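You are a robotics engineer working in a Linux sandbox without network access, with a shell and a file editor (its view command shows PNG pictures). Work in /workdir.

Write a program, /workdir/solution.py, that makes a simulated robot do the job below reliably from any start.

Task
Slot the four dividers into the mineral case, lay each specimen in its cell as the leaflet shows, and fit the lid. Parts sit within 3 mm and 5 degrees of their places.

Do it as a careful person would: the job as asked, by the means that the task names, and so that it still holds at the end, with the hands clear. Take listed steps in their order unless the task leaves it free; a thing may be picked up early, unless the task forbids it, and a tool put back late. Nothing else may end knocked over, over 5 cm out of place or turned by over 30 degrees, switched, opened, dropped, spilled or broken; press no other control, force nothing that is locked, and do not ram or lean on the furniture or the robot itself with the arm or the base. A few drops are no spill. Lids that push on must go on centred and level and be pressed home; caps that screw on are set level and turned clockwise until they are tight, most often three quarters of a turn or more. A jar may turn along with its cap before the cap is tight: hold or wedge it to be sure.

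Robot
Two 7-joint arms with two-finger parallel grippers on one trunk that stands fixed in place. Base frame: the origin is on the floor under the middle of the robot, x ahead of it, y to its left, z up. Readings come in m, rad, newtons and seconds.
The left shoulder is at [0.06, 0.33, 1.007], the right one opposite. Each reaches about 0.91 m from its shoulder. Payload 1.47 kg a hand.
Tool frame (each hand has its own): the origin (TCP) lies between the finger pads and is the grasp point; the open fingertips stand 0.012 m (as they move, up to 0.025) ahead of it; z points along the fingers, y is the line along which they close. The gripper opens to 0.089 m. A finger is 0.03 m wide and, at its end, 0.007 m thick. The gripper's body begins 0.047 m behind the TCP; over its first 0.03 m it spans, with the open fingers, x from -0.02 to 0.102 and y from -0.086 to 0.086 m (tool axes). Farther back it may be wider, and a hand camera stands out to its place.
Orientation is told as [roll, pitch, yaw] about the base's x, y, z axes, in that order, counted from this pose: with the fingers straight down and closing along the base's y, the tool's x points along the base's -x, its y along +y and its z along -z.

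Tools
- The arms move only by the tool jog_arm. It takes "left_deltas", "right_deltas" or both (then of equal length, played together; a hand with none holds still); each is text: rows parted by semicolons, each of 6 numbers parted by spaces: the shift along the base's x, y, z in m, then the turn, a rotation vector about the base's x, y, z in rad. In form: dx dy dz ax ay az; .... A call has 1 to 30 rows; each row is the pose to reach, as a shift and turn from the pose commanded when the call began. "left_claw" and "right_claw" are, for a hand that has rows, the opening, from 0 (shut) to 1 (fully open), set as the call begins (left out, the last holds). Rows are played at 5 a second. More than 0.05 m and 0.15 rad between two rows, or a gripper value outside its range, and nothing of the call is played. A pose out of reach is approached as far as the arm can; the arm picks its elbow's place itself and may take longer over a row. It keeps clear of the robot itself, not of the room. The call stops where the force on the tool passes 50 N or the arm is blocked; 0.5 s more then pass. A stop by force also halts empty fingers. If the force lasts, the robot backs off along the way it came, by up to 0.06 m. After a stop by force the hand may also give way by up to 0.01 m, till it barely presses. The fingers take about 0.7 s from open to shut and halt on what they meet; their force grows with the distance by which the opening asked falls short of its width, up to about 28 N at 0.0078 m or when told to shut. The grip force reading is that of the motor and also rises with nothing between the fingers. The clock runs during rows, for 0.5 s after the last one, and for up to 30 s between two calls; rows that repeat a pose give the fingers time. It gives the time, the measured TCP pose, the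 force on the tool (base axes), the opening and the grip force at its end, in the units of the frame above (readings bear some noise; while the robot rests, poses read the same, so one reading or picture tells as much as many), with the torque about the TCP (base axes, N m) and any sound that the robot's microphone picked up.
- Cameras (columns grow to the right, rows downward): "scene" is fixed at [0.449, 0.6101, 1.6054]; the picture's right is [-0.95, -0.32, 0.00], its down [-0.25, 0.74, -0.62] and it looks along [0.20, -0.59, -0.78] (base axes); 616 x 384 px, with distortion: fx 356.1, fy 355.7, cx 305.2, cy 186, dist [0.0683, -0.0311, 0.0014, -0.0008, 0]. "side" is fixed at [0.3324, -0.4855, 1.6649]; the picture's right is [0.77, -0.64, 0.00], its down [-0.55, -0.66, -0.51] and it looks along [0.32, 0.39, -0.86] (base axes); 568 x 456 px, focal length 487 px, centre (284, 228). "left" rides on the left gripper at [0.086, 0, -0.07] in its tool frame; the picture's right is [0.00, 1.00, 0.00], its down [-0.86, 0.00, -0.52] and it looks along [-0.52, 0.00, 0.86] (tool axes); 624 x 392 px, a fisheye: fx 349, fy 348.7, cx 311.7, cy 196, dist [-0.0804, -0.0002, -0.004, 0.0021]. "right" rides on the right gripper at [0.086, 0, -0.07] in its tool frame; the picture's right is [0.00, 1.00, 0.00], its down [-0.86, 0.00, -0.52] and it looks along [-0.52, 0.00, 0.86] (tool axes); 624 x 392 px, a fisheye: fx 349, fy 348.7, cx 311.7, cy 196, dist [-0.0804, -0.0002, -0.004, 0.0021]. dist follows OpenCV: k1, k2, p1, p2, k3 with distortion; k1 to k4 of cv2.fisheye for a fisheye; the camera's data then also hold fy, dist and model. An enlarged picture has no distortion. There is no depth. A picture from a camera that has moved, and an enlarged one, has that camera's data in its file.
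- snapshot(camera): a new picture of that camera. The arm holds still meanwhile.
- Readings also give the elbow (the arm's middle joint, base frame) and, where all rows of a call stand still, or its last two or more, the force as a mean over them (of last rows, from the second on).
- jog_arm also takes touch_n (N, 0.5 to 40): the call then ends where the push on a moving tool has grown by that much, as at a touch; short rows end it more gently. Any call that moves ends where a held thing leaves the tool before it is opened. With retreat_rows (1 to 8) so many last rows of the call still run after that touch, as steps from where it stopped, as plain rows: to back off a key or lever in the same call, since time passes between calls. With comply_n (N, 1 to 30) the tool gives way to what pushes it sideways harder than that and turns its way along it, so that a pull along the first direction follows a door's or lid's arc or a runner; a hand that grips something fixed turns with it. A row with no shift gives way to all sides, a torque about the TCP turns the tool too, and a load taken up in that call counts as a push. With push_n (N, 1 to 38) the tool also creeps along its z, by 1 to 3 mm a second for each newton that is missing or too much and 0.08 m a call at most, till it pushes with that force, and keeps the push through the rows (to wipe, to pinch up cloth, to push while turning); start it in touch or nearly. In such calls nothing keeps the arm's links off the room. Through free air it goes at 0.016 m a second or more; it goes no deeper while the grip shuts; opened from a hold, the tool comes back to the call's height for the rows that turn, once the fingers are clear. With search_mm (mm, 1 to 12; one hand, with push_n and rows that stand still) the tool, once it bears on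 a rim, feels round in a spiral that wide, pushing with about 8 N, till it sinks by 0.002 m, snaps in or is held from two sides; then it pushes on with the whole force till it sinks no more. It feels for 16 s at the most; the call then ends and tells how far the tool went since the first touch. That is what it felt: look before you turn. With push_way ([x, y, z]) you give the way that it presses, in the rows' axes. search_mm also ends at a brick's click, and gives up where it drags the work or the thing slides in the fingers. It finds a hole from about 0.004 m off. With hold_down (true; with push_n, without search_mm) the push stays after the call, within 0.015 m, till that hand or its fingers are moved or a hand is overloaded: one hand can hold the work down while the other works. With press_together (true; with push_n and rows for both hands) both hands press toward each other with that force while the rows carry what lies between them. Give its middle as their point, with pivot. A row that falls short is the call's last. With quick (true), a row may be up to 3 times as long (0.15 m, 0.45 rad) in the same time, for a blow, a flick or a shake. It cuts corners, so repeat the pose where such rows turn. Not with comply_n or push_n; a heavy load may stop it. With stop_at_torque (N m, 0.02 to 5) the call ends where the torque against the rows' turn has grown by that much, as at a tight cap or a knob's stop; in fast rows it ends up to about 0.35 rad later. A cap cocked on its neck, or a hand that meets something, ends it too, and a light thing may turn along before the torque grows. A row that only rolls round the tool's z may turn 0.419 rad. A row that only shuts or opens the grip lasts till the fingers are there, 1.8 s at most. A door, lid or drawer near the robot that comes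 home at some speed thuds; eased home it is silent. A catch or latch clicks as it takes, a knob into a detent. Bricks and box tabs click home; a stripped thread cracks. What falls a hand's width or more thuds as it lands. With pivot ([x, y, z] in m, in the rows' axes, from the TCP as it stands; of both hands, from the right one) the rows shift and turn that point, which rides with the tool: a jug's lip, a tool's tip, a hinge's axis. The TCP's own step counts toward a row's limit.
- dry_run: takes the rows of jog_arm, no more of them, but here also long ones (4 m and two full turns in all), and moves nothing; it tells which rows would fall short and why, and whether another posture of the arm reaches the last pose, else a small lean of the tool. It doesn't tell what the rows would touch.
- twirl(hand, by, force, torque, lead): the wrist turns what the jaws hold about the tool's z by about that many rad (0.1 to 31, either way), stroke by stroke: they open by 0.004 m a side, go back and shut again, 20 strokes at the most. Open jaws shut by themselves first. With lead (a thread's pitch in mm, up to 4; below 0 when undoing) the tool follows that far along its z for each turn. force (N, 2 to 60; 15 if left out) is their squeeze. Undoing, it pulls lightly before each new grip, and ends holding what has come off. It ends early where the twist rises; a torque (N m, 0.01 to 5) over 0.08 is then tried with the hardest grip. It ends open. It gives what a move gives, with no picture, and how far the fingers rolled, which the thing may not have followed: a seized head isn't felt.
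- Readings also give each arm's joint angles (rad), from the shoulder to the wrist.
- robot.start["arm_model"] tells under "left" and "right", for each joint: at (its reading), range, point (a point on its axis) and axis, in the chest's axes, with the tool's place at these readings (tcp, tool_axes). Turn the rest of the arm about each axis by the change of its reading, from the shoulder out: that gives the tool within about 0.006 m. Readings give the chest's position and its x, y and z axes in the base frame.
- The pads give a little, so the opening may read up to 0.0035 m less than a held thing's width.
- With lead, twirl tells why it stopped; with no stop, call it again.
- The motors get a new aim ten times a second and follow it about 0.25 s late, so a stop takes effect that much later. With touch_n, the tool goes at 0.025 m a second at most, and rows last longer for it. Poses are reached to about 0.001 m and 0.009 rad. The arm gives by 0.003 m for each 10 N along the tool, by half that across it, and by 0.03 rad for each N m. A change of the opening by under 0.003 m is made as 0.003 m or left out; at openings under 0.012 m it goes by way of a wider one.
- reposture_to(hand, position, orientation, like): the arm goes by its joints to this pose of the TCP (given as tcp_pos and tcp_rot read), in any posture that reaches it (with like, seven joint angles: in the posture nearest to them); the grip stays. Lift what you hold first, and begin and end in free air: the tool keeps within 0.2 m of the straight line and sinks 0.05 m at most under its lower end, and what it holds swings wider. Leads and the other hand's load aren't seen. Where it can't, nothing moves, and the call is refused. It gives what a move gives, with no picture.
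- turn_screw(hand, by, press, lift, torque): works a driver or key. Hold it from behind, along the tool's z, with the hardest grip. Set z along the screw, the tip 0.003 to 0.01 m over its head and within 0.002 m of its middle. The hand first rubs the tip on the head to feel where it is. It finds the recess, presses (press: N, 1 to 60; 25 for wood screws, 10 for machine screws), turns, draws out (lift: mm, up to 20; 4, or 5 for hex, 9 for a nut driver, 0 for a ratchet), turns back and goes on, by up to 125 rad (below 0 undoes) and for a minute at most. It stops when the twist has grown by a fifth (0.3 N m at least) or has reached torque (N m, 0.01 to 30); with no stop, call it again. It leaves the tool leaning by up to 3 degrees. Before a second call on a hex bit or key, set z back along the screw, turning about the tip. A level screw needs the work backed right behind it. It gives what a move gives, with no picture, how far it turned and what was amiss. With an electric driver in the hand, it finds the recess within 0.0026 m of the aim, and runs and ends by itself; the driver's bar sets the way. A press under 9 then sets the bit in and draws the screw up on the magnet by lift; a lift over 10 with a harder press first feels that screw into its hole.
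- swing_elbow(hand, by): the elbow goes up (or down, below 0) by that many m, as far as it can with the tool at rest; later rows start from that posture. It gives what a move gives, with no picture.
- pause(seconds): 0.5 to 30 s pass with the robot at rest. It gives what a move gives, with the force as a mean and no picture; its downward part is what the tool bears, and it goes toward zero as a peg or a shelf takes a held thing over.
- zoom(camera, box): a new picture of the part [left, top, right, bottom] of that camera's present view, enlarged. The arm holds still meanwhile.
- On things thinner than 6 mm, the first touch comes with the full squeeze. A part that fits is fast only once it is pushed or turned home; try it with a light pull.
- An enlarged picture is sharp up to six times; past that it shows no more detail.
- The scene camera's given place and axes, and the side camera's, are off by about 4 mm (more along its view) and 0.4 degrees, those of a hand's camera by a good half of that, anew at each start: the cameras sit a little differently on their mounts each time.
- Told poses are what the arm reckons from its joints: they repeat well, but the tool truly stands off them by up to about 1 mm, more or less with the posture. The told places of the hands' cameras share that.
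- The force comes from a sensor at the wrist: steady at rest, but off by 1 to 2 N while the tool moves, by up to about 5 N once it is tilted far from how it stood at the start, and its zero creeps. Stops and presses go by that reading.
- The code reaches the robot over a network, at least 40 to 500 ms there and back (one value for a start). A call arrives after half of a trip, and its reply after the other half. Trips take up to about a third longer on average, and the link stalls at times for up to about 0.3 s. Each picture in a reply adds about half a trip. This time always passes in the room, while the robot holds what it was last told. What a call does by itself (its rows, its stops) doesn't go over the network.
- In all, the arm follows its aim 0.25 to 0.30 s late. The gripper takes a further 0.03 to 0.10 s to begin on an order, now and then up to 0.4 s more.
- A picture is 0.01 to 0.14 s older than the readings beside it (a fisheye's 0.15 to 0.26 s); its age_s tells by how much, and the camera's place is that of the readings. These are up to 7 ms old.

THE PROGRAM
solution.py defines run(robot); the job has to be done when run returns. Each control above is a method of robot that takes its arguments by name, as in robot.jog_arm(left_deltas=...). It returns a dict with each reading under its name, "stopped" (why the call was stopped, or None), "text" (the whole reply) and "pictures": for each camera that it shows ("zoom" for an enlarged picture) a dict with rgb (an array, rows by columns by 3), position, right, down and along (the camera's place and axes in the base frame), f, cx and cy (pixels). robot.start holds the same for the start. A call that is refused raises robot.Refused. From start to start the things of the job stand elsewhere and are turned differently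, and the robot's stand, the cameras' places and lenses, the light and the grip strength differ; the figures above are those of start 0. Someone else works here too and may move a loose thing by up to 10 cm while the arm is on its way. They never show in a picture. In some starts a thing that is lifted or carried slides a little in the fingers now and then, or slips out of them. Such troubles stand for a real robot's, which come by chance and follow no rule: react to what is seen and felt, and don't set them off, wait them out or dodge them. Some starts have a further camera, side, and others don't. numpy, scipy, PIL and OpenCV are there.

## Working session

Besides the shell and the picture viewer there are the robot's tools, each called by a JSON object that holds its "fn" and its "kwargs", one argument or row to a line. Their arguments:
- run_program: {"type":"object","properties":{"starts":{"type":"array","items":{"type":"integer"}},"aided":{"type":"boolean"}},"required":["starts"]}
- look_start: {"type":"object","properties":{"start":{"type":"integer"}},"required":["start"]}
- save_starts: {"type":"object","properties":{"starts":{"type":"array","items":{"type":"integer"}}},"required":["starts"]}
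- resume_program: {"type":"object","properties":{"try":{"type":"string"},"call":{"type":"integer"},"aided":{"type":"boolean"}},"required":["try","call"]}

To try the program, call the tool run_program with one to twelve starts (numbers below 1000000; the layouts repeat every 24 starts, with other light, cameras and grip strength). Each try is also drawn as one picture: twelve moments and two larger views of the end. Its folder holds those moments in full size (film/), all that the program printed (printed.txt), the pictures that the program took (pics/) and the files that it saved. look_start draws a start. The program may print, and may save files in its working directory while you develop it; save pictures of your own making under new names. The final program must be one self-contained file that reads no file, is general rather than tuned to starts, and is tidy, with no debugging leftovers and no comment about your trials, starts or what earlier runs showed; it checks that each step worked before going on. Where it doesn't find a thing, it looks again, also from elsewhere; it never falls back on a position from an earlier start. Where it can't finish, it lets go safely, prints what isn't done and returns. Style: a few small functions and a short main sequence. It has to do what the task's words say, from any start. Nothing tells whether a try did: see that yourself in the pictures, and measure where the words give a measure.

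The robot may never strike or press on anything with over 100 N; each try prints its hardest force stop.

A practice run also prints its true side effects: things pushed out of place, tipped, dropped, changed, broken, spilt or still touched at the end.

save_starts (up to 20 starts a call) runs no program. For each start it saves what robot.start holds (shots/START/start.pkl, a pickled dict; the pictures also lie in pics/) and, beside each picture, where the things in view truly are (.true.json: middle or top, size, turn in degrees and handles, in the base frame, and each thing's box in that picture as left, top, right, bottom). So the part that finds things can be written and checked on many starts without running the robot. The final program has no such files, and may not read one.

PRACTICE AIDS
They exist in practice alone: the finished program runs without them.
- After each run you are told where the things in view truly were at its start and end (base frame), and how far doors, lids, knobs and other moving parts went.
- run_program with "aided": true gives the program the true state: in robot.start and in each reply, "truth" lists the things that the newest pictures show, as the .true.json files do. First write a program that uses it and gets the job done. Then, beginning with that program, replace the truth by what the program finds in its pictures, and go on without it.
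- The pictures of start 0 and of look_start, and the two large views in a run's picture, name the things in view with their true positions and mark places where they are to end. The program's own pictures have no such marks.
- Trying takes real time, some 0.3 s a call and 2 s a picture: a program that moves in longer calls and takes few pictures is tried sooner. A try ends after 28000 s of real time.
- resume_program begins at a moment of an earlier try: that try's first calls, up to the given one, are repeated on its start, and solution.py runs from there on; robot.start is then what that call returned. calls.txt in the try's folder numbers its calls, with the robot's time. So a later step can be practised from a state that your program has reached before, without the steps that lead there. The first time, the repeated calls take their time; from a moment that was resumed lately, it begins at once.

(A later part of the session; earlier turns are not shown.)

```bash
cd /workdir && cat src/arm.py
```

```text
# ---------------------------------------------------------------- arms

PALM = [((0.046, 0.172, 0.06), (0.003, 0, -0.077)), ((0.09, 0.07, 0.06), (0.065, 0, -0.077)),
        ((0.11, 0.11, 0.2), (0, 0, -0.2))]          # gripper body, camera and wrist, as sizes and middles
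POSTURE = [-0.7, 0.3, 0.0, 1.6, 0.0, 1.3, 0.0]      # joint angles of a resting arm


def tip(width):
    """How far the fingertips stand ahead of the TCP at this opening."""
    return 0.025 - 2.5 * (width - 0.018) ** 2


def skin(size):
    """Points on a box's broad sides, and close together round its far end."""
    end = [box((*size[:2], 0), (0, 0, size[2] / 2), step) for step in ((0.0012, 1, 1), (1, 0.0012, 1))]
    return np.unique(np.vstack([box(size, step=(0.01, 1, 0.004)), *end]), axis=0)


def fingers(width, shape=box):
    """The convex pieces of both fingers in the tool's frame, at one opening or at each of several."""
    width = np.asarray(width)[..., None]
    return [shape(size) + np.stack([0 * width, side * (width / 2 + out), tip(width) - back], -1)
            for side in (-1, 1) for size, out, back in (((0.030, 0.007, 0.037), 0.0035, 0.0185),
                                                        ((0.015, 0.007, 0.031), 0.0102, 0.0215),
                                                        ((0.024, 0.02, 0.040), 0.008, 0.057))]


def hand(T, widths, shape=skin):
    """Points all over the fingers, the gripper's body and the wrist, for a stack of tool poses."""
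    body = np.vstack([box(size, middle, 0.045) for size, middle in PALM])
    return np.concatenate([put(T, np.concatenate(fingers(widths + np.zeros(len(T)), shape), 1)), put(T, body)], 1)


def raised(T, height):
    return nudge(T, max(0, height - T[2, 3]) * UP)


def backed(T, distance=0.05):
    """A tool pose drawn back along its fingers."""
    return T @ pose(-distance * UP)


class Arm:
    """One arm with its gripper, its camera and the part that it holds."""

    def __init__(self, robot, side):
        self.robot, self.side, self.sign = robot, side, 1 if side == "left" else -1
        self.shoulder = np.array([0.06, 0.33 * self.sign, 0]) + robot.start["chest position"]
        self.load, self.grip, self.parked = None, None, False
        self.read(robot.start)
        self.lens, self.mount, self.aim = robot.start["pictures"][side], np.eye(4), self.pose
        self.camera = inv(self.pose) @ camera_pose(self.lens)

    def read(self, reply):
        """Take in a reply's readings. What is held goes along with the hand, unless it has slipped out."""
        self.pose = pose(reply[self.side + "_tcp_pos"])
        self.pose[:3, :3] = Rotation.from_euler("xyz", reply[self.side + "_tcp_rot"]).as_matrix() * [-1, 1, -1]
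        self.width, self.joints, self.elbow = (reply[self.side + key] for key in ("_width", "_joint angles", "_elbow"))
        if self.load:
            self.load.pose = self.pose @ self.grip
            if self.width < 0.002 or "left the tool" in str(reply["stopped"]):
                self.load = None
        return reply

    def bodies(self):
        """The convex pieces of the hand, and the forearm."""
        forearm = np.r_[box((0.13, 0.13, 0.13), put(self.pose, -0.25 * UP)), box((0.13, 0.13, 0.13), self.elbow)]
        return [put(self.pose, piece) for piece in fingers(self.width) + [box(*piece) for piece in PALM]] + [forearm]

    def bearing(self, point):
        return np.arctan2(point[..., 1] - self.shoulder[1], point[..., 0] - self.shoulder[0])

    def room(self, T):
        """How far tool poses stay within the arm's reach and the wrist's travel; below 0 is beyond."""
        along = T[..., :3, 2]
        span = T[..., :3, 3] - 0.2468 * along - self.shoulder
        axial = (span * along).sum(-1)
        out = span - axial[..., None] * along
        stretch = np.hypot(axial, norm(out, axis=-1) - 0.076)
        roll = np.arctan2((out * T[..., :3, 1]).sum(-1), (out * T[..., :3, 0]).sum(-1))
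        bend = 2 * stretch - 0.245 - np.arcsin(axial / norm(span, axis=-1))
        return np.min([0.644 - stretch, (2.75 - abs(roll)) / 10, (bend - 0.2) / 10, (-along[..., 2] - 0.45) / 5], axis=0)

    def jog(self, poses, width=None, **how):
        """Play tool poses as rows; tells whether the arm got to the last one."""
        self.parked = False
        if width is not None:
            how[self.side + "_claw"] = float(np.clip(width / OPEN, 0, 1))
        for first in range(0, len(poses), 30):
            batch = poses[first:first + 30]
            rows = [np.r_[(T - self.aim)[:3, 3], turn_of(T @ inv(self.aim))] for T in batch]
            how[self.side + "_deltas"] = ";".join(" ".join(f"{value:.5f}" for value in row) for row in rows)
            stopped = self.read(self.robot.jog_arm(**how))["stopped"]
            # Rows count from the commanded pose; the readings scatter round it, so they only correct it in part.
            row = min(batch, key=lambda T: np.dot(apart(T, self.pose), (1, 0.1))) if stopped else batch[-1]
            miss = np.dot(apart(row, self.pose), (1, 0.1))
            self.aim = blend(row, self.pose, 0.25 if miss < 0.003 else 1.0)
            if stopped or miss > 0.007:
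                return False
        return True

    def move(self, *goals, pace=1.0, **how):
        """Go through tool poses in straight lines, turning the way that the wrist can."""
        rows, last = [], np.r_[self.aim[:3, 3], attitude(self.aim)]
        middle = self.bearing(last) + self.sign * self.joints[6]
        last[3] = middle + wrap(last[3] - middle)
        for goal in goals:
            new = np.r_[goal[:3, 3], attitude(goal)]
            new[3] = self.bearing(new) + wrap(new[3] - self.bearing(new))
            step = new - last
            count = int(max(norm(step[:3]) / 0.028, (abs(step[3]) + norm(step[4:])) / 0.08) / pace) + 1
            rows += [last + step * (1 - np.cos(np.pi * (i + 1) / count)) / 2 for i in range(count)]
            last = new
        return self.jog([tool_pose(row[:3], row[3], row[4:]) for row in rows + [last]], **how)

    def travel(self, goal, **how):
        """Go to a pose over all that stands on the table; an arm that falls short tries again from its rest."""
        for attempt in range(2):
            if attempt or abs(self.joints[2]) > 1.4:
                self.park()
            if self.move(raised(self.aim, 0.86), raised(goal, 0.86), goal, **how):
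                return True
        return False

    def feel(self, goal, force, step=0.00125):
        """Go straight to a pose until the hand feels this force; tells how far short of it it ended."""
        count = int(np.dot(apart(self.aim, goal), (1, 0.1)) / step) + 1
        self.jog(blend(self.aim, goal, np.r_[np.arange(count) + 1, count] / count), touch_n=force)
        return apart(self.pose, goal)[0]

    def open_to(self, width):
        self.jog([self.aim] * 2, width)

    def let_go(self, spare, distance=0.05):
        """Open the fingers by so much and draw them back."""
        self.load = None
        self.open_to(self.width + spare)
        self.move(backed(self.aim, distance), pace=0.2)

    def over(self, T, height=0.055):
        """A tool pose raised until all of the held part is at least this high above the board."""
        return nudge(T, max(0, BOARD + height - put(T @ self.grip, np.vstack(self.load.solids))[:, 2].min()) * UP)

    def park(self):
        """Go to a rest at the robot's side, and untwist the arm there."""
        if not self.parked:
            rest = tool_pose((0.48, 0.71 * self.sign, 1.03), 0.7 * self.sign)
            if not self.move(raised(self.aim, 0.92), rest) or abs(self.joints[2]) > 0.8:
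                self.read(self.robot.reposture_to(hand=self.side, position=rest[:3, 3].tolist(), like=POSTURE,
                                                  orientation=[0, 0, wrap(0.7 * self.sign + np.pi)]))
                self.aim = self.pose
        self.parked = True

    def zoom(self, frame):
        return self.robot.zoom(camera=self.side, box=frame)["pictures"]["zoom"]

    def look(self, point=None, span=None):
        """An enlarged view of what lies within this span about a point, or else the camera's whole view."""
        size = np.array(self.lens["rgb"].shape[1::-1])
        middle = half = size / 2
        if span:
            seen = put(inv(self.pose @ self.camera), point)
            half = np.clip(np.arctan(span / 2 / norm(seen)) * self.lens["f"], 52, 190)
            middle = np.clip(seen[:2] / norm(seen) * 1.03 * self.lens["f"] + middle, half, size - half)
        picture = self.zoom([int(v) for v in np.r_[middle - half, middle + half]])
        self.pose = camera_pose(picture) @ inv(self.camera)
        in_view = fingers(self.width) + [box((0.04, 0.16, 0.02), (0, 0, -0.057))]
        return View(picture, self.mount, [put(self.pose, piece) for piece in in_view])

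    def facing(self, T, point, distance):
        """Tool poses shifted so that a point lies at this distance in the middle of the camera's view."""
        camera = T @ self.camera
        return nudge(T, point - camera[..., :3, 3] - (distance * camera[..., :3, 2].T).T)

    def vantage(self, point, distance, azimuth, zenith, solids):
        """A pose within reach and clear of the solids from which the camera looks at a point about that way."""
        way = np.array([np.cos(azimuth) * np.sin(zenith), np.sin(azimuth) * np.sin(zenith), -np.cos(zenith)])

        def poses(shares):
            heading, x, y, back = between(shares, (-3.2, 3.2), (-0.9, 0.9), (-0.9, 0.9), (0, 0.25))
            return self.facing(tool_pose((0, 0, 0), heading, np.c_[x, y]), point, distance + back)

        def cost(shares):
            T = poses(shares)
            gaps = clearance(hand(nudge(T, -0.015 * UP), OPEN, box), solids)
            return (norm((T @ self.camera)[:, :3, 2] - way, axis=1) + 0.5 * (1 + T[:, 2, 2]) + 0.5 * shares[:, 3]
                    + 100 * np.maximum(0.015 - self.room(T), 0) + 1000 * (0.01 - gaps))
        return poses(search(cost, 4, 600))[0]
```

```bash
cd /workdir && cat src/job.py
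```

```text
# ---------------------------------------------------------------- the job

Move = namedtuple("Move", "cost arm goal take hold width opening")


def crowding(T, widths, solids):
    """The cost of tool poses at which the hand comes close to the solids."""
    gaps = clearance(hand(T, widths), solids)
    return 0.3 * (np.maximum(0.003 - gaps, 0) / 0.001) ** 2 + HOPELESS * (gaps < -0.0013)


class Job:
    """The robot's two arms and what they know of the things on the table."""

    def __init__(self, robot):
        self.arms = [Arm(robot, "left"), Arm(robot, "right")]
        self.board, self.case, self.lid = Board(), Case(), Lid()
        self.dividers = [Divider("far long divider", 0.207, (0.03, 0), np.pi / 2),
                         Divider("near long divider", 0.207, (-0.03, 0), np.pi / 2),
                         Divider("left short divider", 0.183, (0, 0.034), 0),
                         Divider("right short divider", 0.183, (0, -0.034), 0)]
        self.specimens = [Specimen(name, cell) for name, cell in zip(SPECIMENS, Case.cells)]
        self.things = [self.case, self.lid, *self.dividers, *self.specimens]
        self.holders, self.seated, self.sweeps, self.case_known = [], {}, 0, False

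    def other(self, arm):
        return self.arms[arm is self.arms[0]]

    def use(self, arm):
        """Get the other arm out of this one's way, unless it holds something."""
        if not self.other(arm).load:
            self.other(arm).park()
        return arm

    def busy(self, but=None):
        """The solids of an arm that holds something."""
        return [body for arm in self.arms if arm.load and arm is not but for body in arm.bodies()]

    def solids(self, but=None):
        return [body for thing in [self.board, *self.things] if thing is not but for body in thing.bodies()] + self.holders

    def upon(self, part, views, alone=False):
        """The views without what hides a part, or without all other things."""
        screens = [body for thing in self.things if thing is not part for body in thing.screens()]
        return [view.past(screens, None if alone else np.vstack(part.bodies())) for view in views]

    def inside(self, T):
        return (abs(inv(self.case.pose) @ T)[:3, 3] < (0.1, 0.11, 0.07)).all()

    # finding things

    def sweep(self):
        """Look down on the whole table, from other places each time."""
        views, shift = [], (0, 0.06, -0.06)[self.sweeps % 3]
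        self.sweeps += 1
        for arm in sorted(self.arms, key=lambda arm: arm.parked):
            for y in (0.46, 0.26, 0.07)[::1 if arm.parked else -1]:
                point = np.array([0.645 + shift, (y + shift / 2) * arm.sign, BOARD])
                T = tool_pose(point, -8 * shift * arm.sign, (0.42 + 2 * max(shift, 0), 0))
                self.use(arm).travel(arm.facing(T, point, 0.36), width=OPEN)
                views.append(arm.look(point, 1.0))
        return views

    def spot(self, part, chart, wrong=()):
        """Give a part the pose at which the chart shows it best."""
        chance = chart.under([put(self.board.pose, self.board.area)]) * (1.0 - chart.under(wrong))
        for thing in self.things:
            if thing is not part:
                chance *= 1 - chart.under(thing.bodies()) * (1 if isinstance(thing, Divider) and isinstance(part, Divider) else 0.6)
        part.pose = chart.find(part, chance)

    def survey(self):
        """Find roughly where everything lies that is not yet in the case."""
        views = self.sweep()
        chart, loose = Chart(views), [thing for thing in self.things if thing not in self.seated]
        if self.board.pose is None:
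            self.board.pose = chart.find(self.board, 1)
            self.board.pose, _ = self.board.measure(self.upon(self.board, views))
        else:
            loose.remove(self.case)
        for thing in loose:
            thing.pose = None
        for thing in loose:
            self.spot(thing, chart)

    def nearest(self, part):
        """The arm that is to look at a part; for the case, either will do."""
        return min(self.arms, key=lambda arm: norm(part.pose[:3, 3] - arm.shoulder) + 0.15 * self.inside(part.pose) * arm.parked)

    def views(self, part, arm, count=3):
        """Look at a part from all round."""
        point, views = part.pose[:3, 3], []
        sides = np.arctan2(part.pose[1, 0], part.pose[0, 0]) + np.pi * (0.5 + 2 * np.arange(count) / count)
        poses = [arm.vantage(point, part.distance, side, part.zenith, self.solids()) for side in sides]
        poses.sort(key=lambda T: wrap(attitude(T)[0] - arm.bearing(point)), reverse=arm.sign * arm.joints[6] > 0)
        for T in poses:
            self.use(arm).travel(T, width=OPEN)
            views.append(arm.look(point, part.span))
        return views

    def measure(self, part):
        """Measure a part near where it was last seen, and the case if it lies in it; tells whether it is there."""
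        arm, last = self.nearest(part), part.pose
        views = self.views(part, arm)
        part.pose, _ = part.measure(self.upon(part, views, isinstance(part, Divider)))
        (T, support), part.pose = part.measure(self.upon(part, views), [part.pose]), last
        if support > part.proof:
            self.settle(part, T)
            if part is not self.case and self.inside(T):
                self.follow_case(arm)
        return support > part.proof

    def settle(self, part, T):
        """Note a new pose of a part; what is seated goes along with the case."""
        if part is self.case:
            T, self.case_known = pose([*T[:2, 3], BOARD], yaw_of(T) * UP), True
            for content, place in self.seated.items():
                content.pose = T @ place
        part.pose = T

    def follow_case(self, arm):
        """Bring the case's pose up to date from where an arm stands; gives the views."""
        views = [arm.look(), arm.look(self.case.pose[:3, 3], 0.34)]
        T, support = self.case.refine(self.upon(self.case, views), (0.003, 0.003, 0.0003, 0.001, 0.001, 0.01))
        self.case_known = support > 0.5
        if self.case_known:
            self.settle(self.case, T)
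        return views

    def locate(self, part):
        """Measure a part, and search the table for it if it is not where it was."""
        if part.pose is not None and self.measure(part):
            return True
        for _ in range(3):
            chart, wrong = Chart(self.sweep()), []
            for _ in range(2):
                self.spot(part, chart, wrong)
                if part.pose is None:
                    break
                if self.measure(part):
                    return True
                wrong += part.bodies()
        return False

    def calibrate(self, arm):
        """Find how the camera truly sits on the hand, from views of the case that have to agree."""
        if self.case.pose is None:
            return False
        fits = [(view.camera, *self.case.measure([view])) for view in self.upon(self.case, self.views(self.case, arm, 5))]
        fits = [(camera, T) for camera, T, support in fits if support > 0.7]
        if len(fits) < 4:
            return False
        corners, start = box((0.15, 0.15, 0)), pose([*fits[0][1][:2, 3], BOARD], yaw_of(fits[0][1]) * UP)

        def misses(x):
            level = put(start @ pose([*x[6:8], 0], x[8] * UP), corners)
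            seen = [put(camera @ pose(x[:3], x[3:6]) @ inv(camera) @ T, corners) - level for camera, T in fits]
            return np.r_[np.ravel(seen), 0.2 * x[:6]]
        x = least_squares(misses, np.zeros(9)).x
        if misses(x).std() < 0.001:
            arm.mount = arm.mount @ pose(x[:3], x[3:6])
            self.settle(self.case, start @ pose([*x[6:8], 0], x[8] * UP))
        return misses(x).std() < 0.001

    def prepare(self):
        """Get to know the table and both cameras; tells whether that worked."""
        self.survey()
        self.holders = [block for divider in self.dividers if divider.pose is not None for block in divider.holders()]
        return all(self.calibrate(arm) or self.locate(self.case) and self.calibrate(arm)
                   for arm in sorted(self.arms, key=lambda arm: arm.parked))

    # choosing how to move a part

    def judge(self, part, start, goal, arm, shares):
        """The moves from one pose of a part to another that these shares stand for, with their costs."""
        grips, solids = part.grips(start, shares), self.solids(part)
        first, last, spare = start @ grips.take, goal @ grips.hold, 0.003 + 0.021 * shares[:, -1]
        room = np.min([arm.room(nudge(T, rise * UP)) for T in (first, last) for rise in (0, 0.06)], axis=0)
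        costs = grips.cost + 60 * np.maximum(0.015 - room, 0) + 0.005 / spare + 0.2 * arm.parked
        costs += sum(2 * (1 + T[:, 2, 2]) + 5 * T[:, 2, 1] ** 2 for T in (first, last)) + (room < 0.002) * 1e3 * (1 - room)
        able = costs < 1e3
        costs[able] += crowding(first[able], (grips.width + spare)[able], solids + self.busy())
        costs[able] += crowding(last[able], grips.width[able] + part.release, solids)
        return Move(costs, arm, goal, grips.take, grips.hold, grips.width, grips.width + spare)

    def plan(self, part, start, goals, arms=None):
        """The best way for one of the free arms to bring a part from a pose to one of the goals."""
        moves = []
        for arm, goal in product(arms or [arm for arm in self.arms if not arm.load], goals):
            best = search(lambda shares: self.judge(part, start, goal, arm, shares).cost, 6)
            cost, _, _, *grip = self.judge(part, start, goal, arm, best)
            moves.append(Move(cost[0], arm, goal, *(value[0] for value in grip)))
        return min(moves, key=lambda move: move.cost)

    def offer(self, part, start):
        """The best way to hold up a fallen divider by its edges, so that the other hand can take it by its faces."""
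        point = (self.board.pose[0, 3] - 0.05, 0, 0.87)
        return min((self.plan(part, start, pose(point, (arm.sign * np.pi / 4, 0, 0)) @ pose(turn=(0 * UP, np.pi * UP)), [arm])
                    for arm in self.arms), key=lambda move: move.cost)

    def onward(self, part, start):
        """The best move from a pose toward a part's place."""
        if isinstance(part, Divider) and abs(start[2, 2]) < 0.55:
            return self.offer(part, start)
        return self.plan(part, start, self.case.pose @ part.places)

    def rests(self, part, turn):
        """Free places on the board for a part that is turned so, the handiest first."""
        corners = np.vstack(part.solids)
        low, high, depth = corners.min(0), corners.max(0), put(turn, corners)[:, 2].min()
        spots = put(self.board.pose, box((0.26, 0.7, 0), step=0.02))
        spots = spots[np.argsort(norm(spots - (0.5, 0, 0), axis=1))]
        area = put(turn, box(high - low + part.elbowroom, (high + low) / 2, 0.015)) * (1, 1, 0) + 0.009 * UP
        free = clearance(spots[:, None] + area, self.solids(part)) > 0.008
        return [nudge(turn, spot - depth * UP) for spot in spots[free][:36:12]]

    def route(self, part):
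        """The next move for a part: toward its place, or else to a rest from where that is easier."""
        direct = self.onward(part, part.pose)
        if direct.cost < part.easy or self.busy():
            return direct
        tipping = np.cross(part.pose[:3, 2], UP)
        tilt = np.arctan2(norm(tipping), part.pose[2, 2])
        for righting, share in product(part.rightings(tilt), (1, 0.5, 0)):
            turn = pose(turn=tipping / (norm(tipping) + 1e-9) * righting) @ pose(turn=turn_of(part.pose))
            turn = nudge(turn, turn=share * min(wrap(yaw_of(self.case.pose @ part.places) - yaw_of(turn)), key=abs) * UP)
            for rest in self.rests(part, turn):
                move = self.plan(part, part.pose, [rest])
                if move.cost < min(direct.cost - 1, 20):
                    if 0 < righting < tilt or self.onward(part, rest).cost < min(direct.cost - 1.5, 20):
                        return move
                    if direct.cost < 2 * part.easy:
                        return direct
        return direct

    def aim(self, arm, goal):
        """The tool pose that sets the held part on a goal, or a little beside it where that frees the fingers."""
        part, solids = arm.load, self.solids(arm.load)

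        def poses(shares):
            offsets = (2 * shares - 1) * part.leeway
            return goal @ pose(offsets[:, :3], offsets[:, 3:]) @ inv(arm.grip)

        def cost(shares):
            T = poses(shares)
            return 12 * norm(shares - 0.5, axis=1) ** 2 + crowding(T, arm.width + part.release, solids) + HOPELESS * (arm.room(T) < -0.003)
        best = search(cost, 6, 200)
        return poses(best)[0] if cost(best)[0] < HOPELESS else None

    # moving a part

    def take(self, part, move):
        """Grip a part, on the table or in the other hand; tells whether it is held."""
        arm, giver = self.use(move.arm), self.other(move.arm)
        if not arm.travel(backed(part.pose @ move.take, 0.1 if giver.load else 0.05), width=move.opening):
            return False
        if not giver.load:
            views = self.upon(part, [arm.look(part.pose[:3, 3], part.span)])
            T, support = part.refine(views, (0.002, 0.002, 0.0005, 0.005, 0.005, 0.02))
            if support < 0.8 * part.proof:
                return False
            part.pose = T
        goal = part.pose @ move.take
        arm.move(backed(goal, 0.04))
        if arm.feel(goal, 3.0, 0.003) < 0.003 or arm.feel(goal, 3.0) < 0.003:
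            arm.open_to(0)
            if -0.003 < arm.width - move.width < 0.005:
                slip = inv(arm.pose) @ goal
                arm.load, arm.grip = part, pose(slip[:3, 3] * (1, 0, 1), turn_of(slip) * (0, 1, 0)) @ inv(move.hold)
        if not arm.load:
            arm.let_go(move.opening - arm.width)
        if giver.load:
            giver.open_to(0)
        if giver.load and arm.load:
            giver.let_go(0.016, 0.1)
        return arm.load is not None

    def spotter(self, arm):
        """A view of a held divider from the other hand, set right by the case; its own hand sees only its edge."""
        eye, point = self.other(arm), arm.load.pose[:3, 3] - 0.02 * UP
        azimuth = -eye.sign * (0.4 + abs(arm.load.pose[0, 0]))
        eye.travel(eye.vantage(point, 0.4, azimuth, 0.85, self.solids() + self.busy()), width=OPEN)
        view = eye.look(point, 0.3).past(arm.bodies()[:-1], point[None])
        T, support = self.case.refine(self.upon(self.case, [view]), (0.003, 0.003, 0.003, 0.002, 0.002, 0.004))
        if support > 0.5:
            view.camera = self.case.pose @ inv(T) @ view.camera
        return view

    def sight(self, arm):
        """Measure the case under a hand and how its part lies in the fingers; tells whether both were seen."""
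        part, views = arm.load, self.follow_case(arm)
        if not self.case_known:
            return False
        if part is not self.lid:
            views = [self.spotter(arm) if isinstance(part, Divider) else arm.look(part.pose[:3, 3], 0.07)]
        slides = np.array([pose(drop * UP, (0, tilt, 0)) for drop, tilt in product((0, 0.004), (0, -0.12, 0.12))])
        T, support = part.best(self.upon(part, views), arm.pose @ slides @ arm.grip, part.slide)
        if support > part.proof:
            part.pose, arm.grip = T, inv(arm.pose) @ T
        return support > part.proof

    def lay(self, arm, goal):
        """Carry the held part to a goal and lower it by touch, trying anew where it catches; tells whether it is out of the hand."""
        part, seating, place = arm.load, self.inside(goal), inv(self.case.pose) @ goal
        for _ in range(12 if seating else 3):
            end = self.aim(arm, goal)
            if end is None:
                break
            self.use(arm).move(arm.over(arm.aim), arm.over(end), pace=0.6)
            if arm.load and seating:
                goal = self.case.pose @ place
                end = self.aim(arm, self.case.pose @ place) if self.sight(arm) else None
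            if end is None or not arm.load or not arm.move(arm.over(end, RIM + 0.004)):
                break
            left = arm.feel(nudge(end, -0.003 * UP), 2.0) - 0.003
            if arm.load and seating and left < part.lead:
                left = arm.feel(nudge(end, -0.008 * UP), part.press, 0.001) - 0.008
            if left < 0.0025 or not arm.load:
                arm.let_go(part.release)
                break
        return not arm.load

    def put_down(self, arm, home=None):
        """Free a hand of its part: back where it lay, or on a free place, or else right where it is."""
        goals = [] if home is None or self.inside(home) or home[2, 3] > 0.85 else [home]
        if not any(self.lay(arm, goal) for goal in goals + self.rests(arm.load, pose(turn=turn_of(arm.load.pose)))):
            arm.feel(nudge(arm.aim, (BOARD - arm.aim[2, 3]) * UP), 2.0)
            arm.let_go(0.01)

    def carry(self, part, move):
        """Make a move. A part that is to change hands stays held."""
        arm, home = move.arm, part.pose
        if self.take(part, move):
            if move.goal[2, 3] > 0.85:
                arm.travel(move.goal @ inv(arm.grip), pace=0.6)
            elif not self.lay(arm, move.goal):
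                self.put_down(arm, home)

    def in_place(self, part, share=1.0):
        """Whether a part is where it belongs, within this share of the tolerance."""
        for goal in self.case.pose @ part.places:
            off = inv(goal) @ part.pose
            shift, corner = off[:3, 3] * part.play, (put(off, part.solids[0]) - part.solids[0]) * part.play
            if max(norm(shift) / 0.003, norm(turn_of(off)) / np.radians(5), norm(corner, axis=1).max() / 0.004) < share:
                return True
        return False

    def seat(self, part):
        """Note that a part is in the case; a divider's slots leave it no play."""
        place = inv(self.case.pose) @ part.pose
        self.seated[part] = min(part.places, key=lambda T: apart(T, place)[1]) if isinstance(part, Divider) else place
        self.settle(self.case, self.case.pose)

    def install(self, part):
        """Bring a part to its place and see that it is there."""
        self.seated.pop(part, None)
        for attempt in range(12):
            if not self.busy() and not (self.locate(part) and (self.case_known or self.locate(self.case))):
                return False
            if self.in_place(part, 0.75 if attempt < 6 else 1.0):
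                self.seat(part)
                return True
            move = self.route(part)
            if move.cost > HOPELESS:
                return False
            self.carry(part, move)
        return False

    def finish(self):
        for arm in self.arms:
            if arm.load:
                self.put_down(arm)
        for arm in self.arms:
            arm.park()


def run(robot):
    job = Job(robot)
    if job.prepare():
        for part in job.dividers + job.specimens + [job.lid]:
            if not job.install(part):
                print("Not done:", part.name)
                break
    job.finish()
```

```bash
cd /workdir && cat tmp/dev.py; echo ------; cat tmp/dev2.py; echo ------; cat tmp/mkres.py; echo ------; cat tmp/x1.py; echo -----; cat tmp/bench.py; echo ----; cat tmp/ins.sh; cat dev.sh build.sh; cat tmp/lib.py; cat tmp/show.py
```

```text
# ---- development scaffolding
import pickle, time as _time
np.set_printoptions(suppress=True, linewidth=200)
_logf = open('log.txt', 'w'); _print = print
def log(*a): _print(*a, file=_logf, flush=True)
def print(*a): _print(*a); log('>>', *a)
TAG = ['v']; _count = [0]; LAST = {'calls': 0, 'truth': {}}
def _truth(reply):
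    LAST['calls'] += 1
    if 'truth' in reply: LAST['truth'] = reply['truth']
_read = Arm.read
def _r(self, reply):
    LAST['reply'] = reply; self.reply = reply
    if reply is not self.robot.start: _truth(reply)
    return _read(self, reply)
Arm.read = _r
def _z(self, frame):
    self.zreply = self.robot.zoom(camera=self.side, box=frame)
    _truth(self.zreply)
    return self.zreply['pictures']['zoom']
Arm.zoom = _z
_look = Arm.look
def _l(self, point=None, span=None):
    v = _look(self, point, span); log('   c%d look' % LAST['calls'], _count[0] + 1, TAG[0])
    p = dict(self.zreply['pictures']['zoom']); rgb = p.pop('rgb')
    p.update(png=cv2.imencode('.png', rgb[:, :, ::-1])[1], tool=self.pose, width=self.width, mount=self.mount, side=self.side, tag=TAG[0], point=np.array(point), truth=self.zreply.get('truth'))
    _count[0] += 1; v.name = '%03d_%s' % (_count[0], TAG[0])
    pickle.dump(p, open(v.name + '.pkl', 'wb'))
    return v
Arm.look = _l
_jog = Arm.jog
def _j(self, poses, width=None, **how):
    out = _jog(self, poses, width, **how); r = self.reply; T = poses[-1]
    extra = [l[:160] for l in r["text"].split("\n") if not l.startswith(("left_", "right_", "chest", "time_s", "truth")) and "allow a turn" not in l]
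    log('   c%d t%.0f' % (LAST['calls'], r['time_s']), self.side[0], len(poses), T[:3, 3].round(4), attitude(T).round(2), 'err', ((self.pose - T)[:3, 3] * 1e3).round(1), (turn_of(self.pose @ inv(T)) * 1e3).round(0), 'F', r[self.side + '_ft_force'], 'w', self.width, r[self.side + '_grasp_force'], 'q', np.round(r[self.side + '_joint angles'], 1), {k: v for k, v in how.items()} or '', '' if out else 'SHORT', extra or '')
    return out
Arm.jog = _j
------

# ---- development scaffolding 2
def _fmt(T): return '%s yaw %.1f tilt %.1f' % ((T[:3, 3] * 1e3).round(1), np.degrees(yaw_of(T)), np.degrees(np.arccos(min(1, T[2, 2]))))
def _true(part):
    t = LAST['truth']; t = t.get('things', []) if isinstance(t, dict) else t
    key = 'mineral' if part.name == 'case' else part.name.split(' ', 1)[-1]
    c = [x for x in t if key in x['name']]
    if not c or part.pose is None: return ''
    x = min(c, key=lambda x: norm(np.array(x['centre']) - part.pose[:3, 3]))
    return 'TRUE %s yaw %s tilt %s' % (x['centre'], x['yaw'] + 90, x.get('tilt'))
def _wrap(cls, name, after, tag=None):
    f = getattr(cls, name)
    def g(self, *a, **k):
        old = TAG[0]
        if tag: TAG[0] = tag + ('_' + a[0].name.replace(' ', '')[:8] if a and hasattr(a[0], 'name') else '')
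        t0 = _time.process_time(); out = f(self, *a, **k); TAG[0] = old
        s = after(self, out, *a, **k)
        if s: log(s, '(%.0fs)' % (_time.process_time() - t0))
        return out
    setattr(cls, name, g)
def _off(job, part):
    D = min((inv(job.case.pose @ p) @ part.pose for p in part.places), key=lambda D: norm(turn_of(D)))
    return 'off %s mm %s deg' % ((D[:3, 3] * 1e3).round(1), np.degrees(turn_of(D)).round(1))
def _dump(job):
    state = {t.name: t.pose for t in job.things + [job.board]}
    state.update(mounts=[a.mount for a in job.arms], holders=job.holders, seated=[t.name for t in job.seated], looks=_count[0], truth=LAST['truth'])
    pickle.dump(state, open('state_%04d.pk' % _count[0], 'wb'))
_wrap(Part, 'best', lambda s, o, v, g, *k: '  best %s %s support %.2f d %s %s' % (s.name, _fmt(o[0]), o[1], ((o[0] - s.pose)[:3, 3] * 1e3).round(1), np.degrees(turn_of(o[0] @ inv(s.pose))).round(1)))
_wrap(Part, 'refine', lambda s, o, v, k: '  refine %s %s support %.2f d %s %s' % (s.name, _fmt(o[0]), o[1], ((o[0] - s.pose)[:3, 3] * 1e3).round(1), np.degrees(turn_of(o[0] @ inv(s.pose))).round(1)))
_wrap(Job, 'survey', lambda s, o: 'SURVEY ' + '; '.join('%s %s' % (t.name, None if t.pose is None else t.pose[:2, 3].round(3)) for t in s.things), 'survey')
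_wrap(Job, 'sweep', lambda s, o: 'SWEEP', 'sweep')
_wrap(Job, 'calibrate', lambda s, o, a: 'CALIB %s %s %s %s case %s' % (a.side, o, (a.mount[:3, 3] * 1e3).round(1), (turn_of(a.mount) * 1e3).round(1), _fmt(s.case.pose)), 'calib')
_wrap(Job, 'measure', lambda s, o, p: (_dump(s), 'MEASURE %s %s %s %s %s' % (p.name, o, _fmt(p.pose), _true(p), _off(s, p) if hasattr(p, 'places') and s.inside(p.pose) else ''))[1], 'meas')
_wrap(Job, 'route', lambda s, o, p: 'ROUTE %s %s %s cost %.1f w %.1f+%.1f take %s hold %s' % (p.name, o.arm.side, 'seat' if s.inside(o.goal) else 'REST %s' % o.goal[:3, 3].round(3), o.cost, o.width * 1e3, (o.opening - o.width) * 1e3, attitude(p.pose @ o.take).round(2), attitude(o.goal @ o.hold).round(2)))
_wrap(Job, 'take', lambda s, o, p, m: 'TAKE %s %s width %.1f (%.1f)' % (p.name, o, m.arm.width * 1e3, m.width * 1e3), 'take')
_wrap(Job, 'sight', lambda s, o, a: (_dump(s), 'SIGHT %s %s %s %s' % (a.load.name, o, _fmt(a.load.pose), _true(a.load)) if a.load else 'SIGHT lost')[1], 'sight')
_wrap(Job, 'aim', lambda s, o, a, g: '  aim None' if o is None else '  aim off %s gap %.1f' % (((inv(g) @ o @ a.grip)[:3, 3] * 1e3).round(1), clearance(hand(o[None], a.width + a.load.release), s.solids(a.load))[0] * 1e3))
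_wrap(Arm, 'feel', lambda s, o, g, f, *k: '  feel %.0fN left %.1f' % (f, o * 1e3))
_wrap(Job, 'put_down', lambda s, o, *a: 'PUTDOWN')
_wrap(Job, 'carry', lambda s, o, p, m: 'CARRY %s %s' % (p.name, _off(s, p)))
_wrap(Job, 'install', lambda s, o, p: (_dump(s), 'INSTALL %s %s call %d t %.0f' % (p.name, o, LAST['calls'], LAST['reply']['time_s']))[1])

_install = Job.install
_BUDGET = [260]
def _limited(self, part):
    self.limit = LAST['calls'] + _BUDGET[0]
    return _install(self, part)
Job.install = _limited
_locate = Job.locate
Job.locate = lambda self, part: LAST['calls'] < getattr(self, 'limit', 1e9) and _locate(self, part)
------
"""mkres.py RUN CALL: writes tmp/res.py with the job state of that run at that call"""
import sys,re,glob,pickle,base64
run,call=sys.argv[1],int(sys.argv[2])
looks=[int(m[2]) for m in re.finditer(r'c(\d+) look (\d+)',open(f'/workdir/runs/{run}/log.txt').read()) if int(m[1])<=call]
f=[s for s in sorted(glob.glob(f'/workdir/runs/{run}/state_*.pk')) if int(s[-7:-3])<=max(looks)][-1]
st=pickle.load(open(f,'rb')); st.pop('truth')
print(f,st['seated'])
open('/workdir/tmp/res.py','w').write('''
import base64
_STATE = pickle.loads(base64.b64decode(%r))
class _Robot:
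    def __init__(self, robot):
        self._r = robot; self.start = dict(robot.start)
        for k, v in robot.pause(seconds=0.5).items(): self.start[k] = v
        self.start['pictures'] = {s: robot.snapshot(camera=s)['pictures'][s] for s in ('left', 'right')}
    def __getattr__(self, k): return getattr(self._r, k)
def resumed(robot):
    job = Job(_Robot(robot))
    for t in job.things + [job.board]: t.pose = _STATE[t.name]
    for a, m in zip(job.arms, _STATE['mounts']): a.mount = m
    job.holders = _STATE['holders']; job.case_known = True
    for t in job.things:
        if t.name in _STATE['seated']: job.seat(t)
    return job
'''%base64.b64encode(pickle.dumps(st)))
------
def run(robot):
    job = resumed(robot)
    for arm, spot in ((job.arms[0], (0.56, 0.12)), (job.arms[1], (0.545, -0.10))):
        spot = job.rests(job.specimens[0], np.eye(4))[0][:2, 3]
        job.use(arm)
        for w, lean in ((0, (0, 0)), (0.028, (0, 0)), (0.035, (0, 0)), (0.05, (0, 0)), (0.03, (0.3, 0)), (0.03, (0.7, 0)), (0.03, (0, 0.3)), (0.03, (0, -0.3)), (0, (0.7, 0))):
            T = tool_pose((*spot, 0.79), 0, lean)
            arm.move(T, width=w)
            arm.feel(nudge(T, -0.03 * UP), 1.5, 0.0008)
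            low = put(arm.pose, np.vstack(fingers(arm.width)))[:, 2].min()
            print(arm.side, w, lean, 'width', arm.width, 'tcp', arm.pose[:3, 3].round(4), 'model gap %.1f' % ((low - BOARD) * 1e3), arm.reply[arm.side + '_ft_force'])
            arm.move(T)
-----
exec(open('/workdir/tmp/lib.py').read()); exec(open('/workdir/src/job.py').read())
import re
class FakeJob(Job):
    def __init__(self):
        self.board, self.case, self.lid = Board(), Case(), Lid()
        self.dividers = [Divider("far long divider", 0.207, (0.03, 0), np.pi / 2), Divider("near long divider", 0.207, (-0.03, 0), np.pi / 2),
                         Divider("left short divider", 0.183, (0, 0.034), 0), Divider("right short divider", 0.183, (0, -0.034), 0)]
        self.specimens = [Specimen(name, cell) for name, cell in zip(SPECIMENS, Case.cells)]
        self.things = [self.case, self.lid, *self.dividers, *self.specimens]
def restore(f):
    st=pickle.load(open(f,'rb')); j=FakeJob()
    for t in j.things+[j.board]: t.pose=st[t.name]
    j.holders=st['holders']; j.seated={t:inv(j.case.pose)@t.pose for t in j.things if t.name in st["seated"]}; j.st=st
    return j
def truths(t,part):
    t=t.get('things',[]) if isinstance(t,dict) else (t or [])
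    key='mineral' if part.name=='case' else part.name.split(' ',1)[-1]
    return [x for x in t if key in x['name']]
def cases(run,kind):
    """(job, part, views, truth) for every measure of that kind in a run"""
    files=sorted(glob.glob(f'/workdir/runs/{run}/*.pkl'),key=lambda f:int(os.path.basename(f).split('_')[0]))
    states=sorted(glob.glob(f'/workdir/runs/{run}/state_*.pk')); i=0
    while i<len(files):
        n,_,tag=os.path.basename(files[i])[:-4].partition('_')
        if not tag.startswith('meas_'): i+=1; continue
        group=files[i:i+3]; i+=3
        st=[s for s in states if int(s[-7:-3])>=int(n)+2]
        if not st: break
        end=int(st[0][-7:-3])
        if run>='015': i+=end-int(n)-2
        elif i<len(files) and files[i].split('/')[-1][4:]==files[i-1].split('/')[-1][4:] and int(n) not in (153,165): i+=1
        j=restore(st[0]); part=[t for t in j.things if t.name.replace(' ','')[:8]==tag[5:]][0]
        if not isinstance(part,kind): continue
        views=[load(f) for f in group]
        c=truths(views[-1].raw['truth'],part)
        tr=min(c,key=lambda x:norm(np.array(x['centre'])-part.pose[:3,3])) if c else None
        yield j,part,views,tr,int(n)
def fmt(T): return '%s yaw %.1f tilt %.1f' % ((T[:3, 3] * 1e3).round(1), np.degrees(yaw_of(T)), np.degrees(np.arccos(min(1, T[2, 2]))))
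----
#!/bin/bash
# summary of installs in runs
for r in "$@"; do echo "== $r"; grep -h '^INSTALL\|left the tool' runs/$r/log.txt | sed 's/.*left the tool.*/SLIP/; s/INSTALL //; s/ divider//; s/ t [0-9]* (.*//; s/ call//; s/ True//' | tr '\n' ';'; echo; done
#!/bin/bash
cd /workdir; ./build.sh src/{head,consts,stones,geom,view,kit,arm}.py tmp/dev.py src/job.py tmp/dev2.py "$@"
#!/bin/bash
cd /workdir; cat "$@" > solution.py; python3 -c "import ast;ast.parse(open('solution.py').read())"
import pickle,os,time,glob,sys
for f in ('head','consts','stones','geom','view','kit','arm'): exec(open(f'/workdir/src/{f}.py').read())
np.set_printoptions(suppress=True, linewidth=200, legacy='1.25')
def load(f,mount=None):
    p=pickle.load(open(f,'rb')); p['rgb']=cv2.imdecode(p['png'],1)[:,:,::-1]
    v=View(p,p['mount'] if mount is None else mount,[put(p['tool'],piece) for piece in fingers(p['width'])]); v.raw=p; v.name=f
    return v
def bgr(v): return np.ascontiguousarray(v.raw['rgb'][:,:,::-1])
def grid(ims,cols,out,scale=1):
    h=max(i.shape[0] for i in ims); w=max(i.shape[1] for i in ims); o=[]
    for i in ims:
        c=np.zeros((h,w,3),np.uint8); c[:i.shape[0],:i.shape[1]]=i; o.append(c)
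    while len(o)%cols: o.append(np.zeros_like(o[0]))
    g=np.vstack([np.hstack(o[i:i+cols]) for i in range(0,len(o),cols)])
    cv2.imwrite(out,cv2.resize(g,None,fx=scale,fy=scale,interpolation=cv2.INTER_AREA if scale<=1 else cv2.INTER_CUBIC))
def label(im,t,s=0.8): cv2.putText(im,t,(4,int(28*s)),0,s,(0,255,255),2 if s>.7 else 1,cv2.LINE_AA); return im
def overlay(v,T,bodies,reach=0.001,im=None,pts=True):
    if im is None:
        im=bgr(v); im[v.free==0]//=2
    for c,t in bodies:
        h=cv2.convexHull((v.pixels(put(T,c))*16).clip(-1e6,1e6).astype(np.int32))
        cv2.polylines(im,[h],True,(0,255,0),1,cv2.LINE_AA,4)
        if pts:
            _,f,n,cl=edges(v,T,c,t,reach)
            for q,k in zip(f,cl): cv2.circle(im,tuple((q*16).astype(int)),24,(0,0,255) if k>.3 else (255,0,255),-1,cv2.LINE_AA,4)
    return im
def kit():
    return [Board(),Case(),Lid(),Divider('long divider 1',.207,(.03,0),np.pi/2),Divider('long divider 2',.207,(-.03,0),np.pi/2),Divider('short divider 1',.183,(0,.034),0),Divider('short divider 2',.183,(0,-.034),0)]+[Specimen(n,c) for n,c in zip(SPECIMENS,Case.cells)]
import sys
exec(open('/workdir/tmp/lib.py').read())
run=sys.argv[1]; cols=int(sys.argv[2]); sc=float(sys.argv[3]); ims=[]
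for a in sys.argv[4:]:
    r=run
    if ':' in a: r,a=a.split(':')
    lo,hi=(a.split('-')*2)[:2]
    for k in range(int(lo),int(hi)+1):
        for f in glob.glob(f'/workdir/runs/{r}/{k:03d}_*.pkl'): ims.append(label(bgr(load(f)),os.path.basename(f)[:-4]))
grid(ims,cols,'/workdir/tmp/v1.png',sc)
```

```bash
cd /workdir && cut -c1-220 src/stones.py | head -20; ls runs; ls; ls runs/017_start4 | head -30
```

```text
# The specimens in the leaflet's order, far row first and from right to left, each with its corners
# (x,y,z in 0.1 mm) as the leaflet shows it lying in its cell.
SPECIMENS = {
    "quartz": """
        -23,-141,-105 -12,-148,-105 84,-108,-105 96,65,-105 12,147,-105 -73,121,-105 -140,-105,-61 -18,-174,-54
        -7,-176,-55 156,-8,-43 74,147,-56 -18,170,-67 -155,45,-44 -97,-152,34 92,-133,-34 133,-93,31 25,170,24
        -157,-16,44 -59,-78,98 -3,-175,49 135,50,43 74,68,103 -80,141,47 -83,62,93 49,-92,111""",
    "malachite": """
        -121,-57,-105 -5,-142,-105 108,-62,-105 110,43,-105 -19,149,-105 -119,60,-105 -143,-3,-43 -95,-162,-73
        60,-168,-47 137,-11,-44 99,128,-42 38,190,-68 -138,-29,24 -42,-186,19 -35,-191,16 1,180,29 -123,123,27
        -21,-120,104 65,-172,48 148,-12,49 83,136,48 39,90,104 -123,123,43 -128,103,36 -97,20,80 69,-59,113""",
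    "jasper": """
        -33,-142,-105 106,76,-105 60,136,-105 -123,-91,-65 -23,-175,-52 113,-120,-61 146,24,-62 40,171,-49
        -83,145,-59 -137,68,-44 -138,67,-60 -141,53,-61 -140,0,20 18,-174,29 125,-86,20 131,90,30 50,163,17
        -100,136,31 -115,-137,48 70,-65,103 126,95,43 126,102,40 -43,-90,117 25,115,110 -82,62,115""",
    "amethyst": """
        -124,-36,-105 -37,-147,-105 72,-124,-105 115,29,-105 34,145,-105 -71,124,-105 -141,-10,-47 -90,-154,-57
        134,-36,-50 98,133,-63 -26,168,-74 -105,-148,27 111,-132,21 -44,185,26 -135,74,28 -26,-109,103 -15,-178,44
        137,-3,52 77,69,82 72,167,42 -75,76,99 72,-59,111""",
003_start9
004_start0
005_start0
006_start1
007_start1
008_start1
009_start0
010_start0
011_start1
011_start10
011_start11
011_start16
011_start2
011_start3
011_start4
011_start5
011_start6
011_start7
011_start8
011_start9
012_start0
012_start1
013_start0
014_start0
014_start3
015_start0
015_start2
016_start2
017_start2
017_start4
017_start5
017_start6
018_start4
build.sh
dev.sh
old
pics
runs
shots
solution.py
src
start0
tmp
001_sweep.pkl
002_sweep.pkl
003_sweep.pkl
004_sweep.pkl
005_sweep.pkl
006_sweep.pkl
007_calib.pkl
008_calib.pkl
009_calib.pkl
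010_calib.pkl
011_calib.pkl
012_calib.pkl
013_calib.pkl
014_calib.pkl
015_calib.pkl
016_calib.pkl
017_meas_farlongd.pkl
018_meas_farlongd.pkl
019_meas_farlongd.pkl
020_take_farlongd.pkl
021_sight.pkl
022_sight.pkl
023_sight.pkl
024_meas_farlongd.pkl
025_meas_farlongd.pkl
026_meas_farlongd.pkl
027_meas_farlongd.pkl
028_meas_farlongd.pkl
029_meas_nearlong.pkl
030_meas_nearlong.pkl
```

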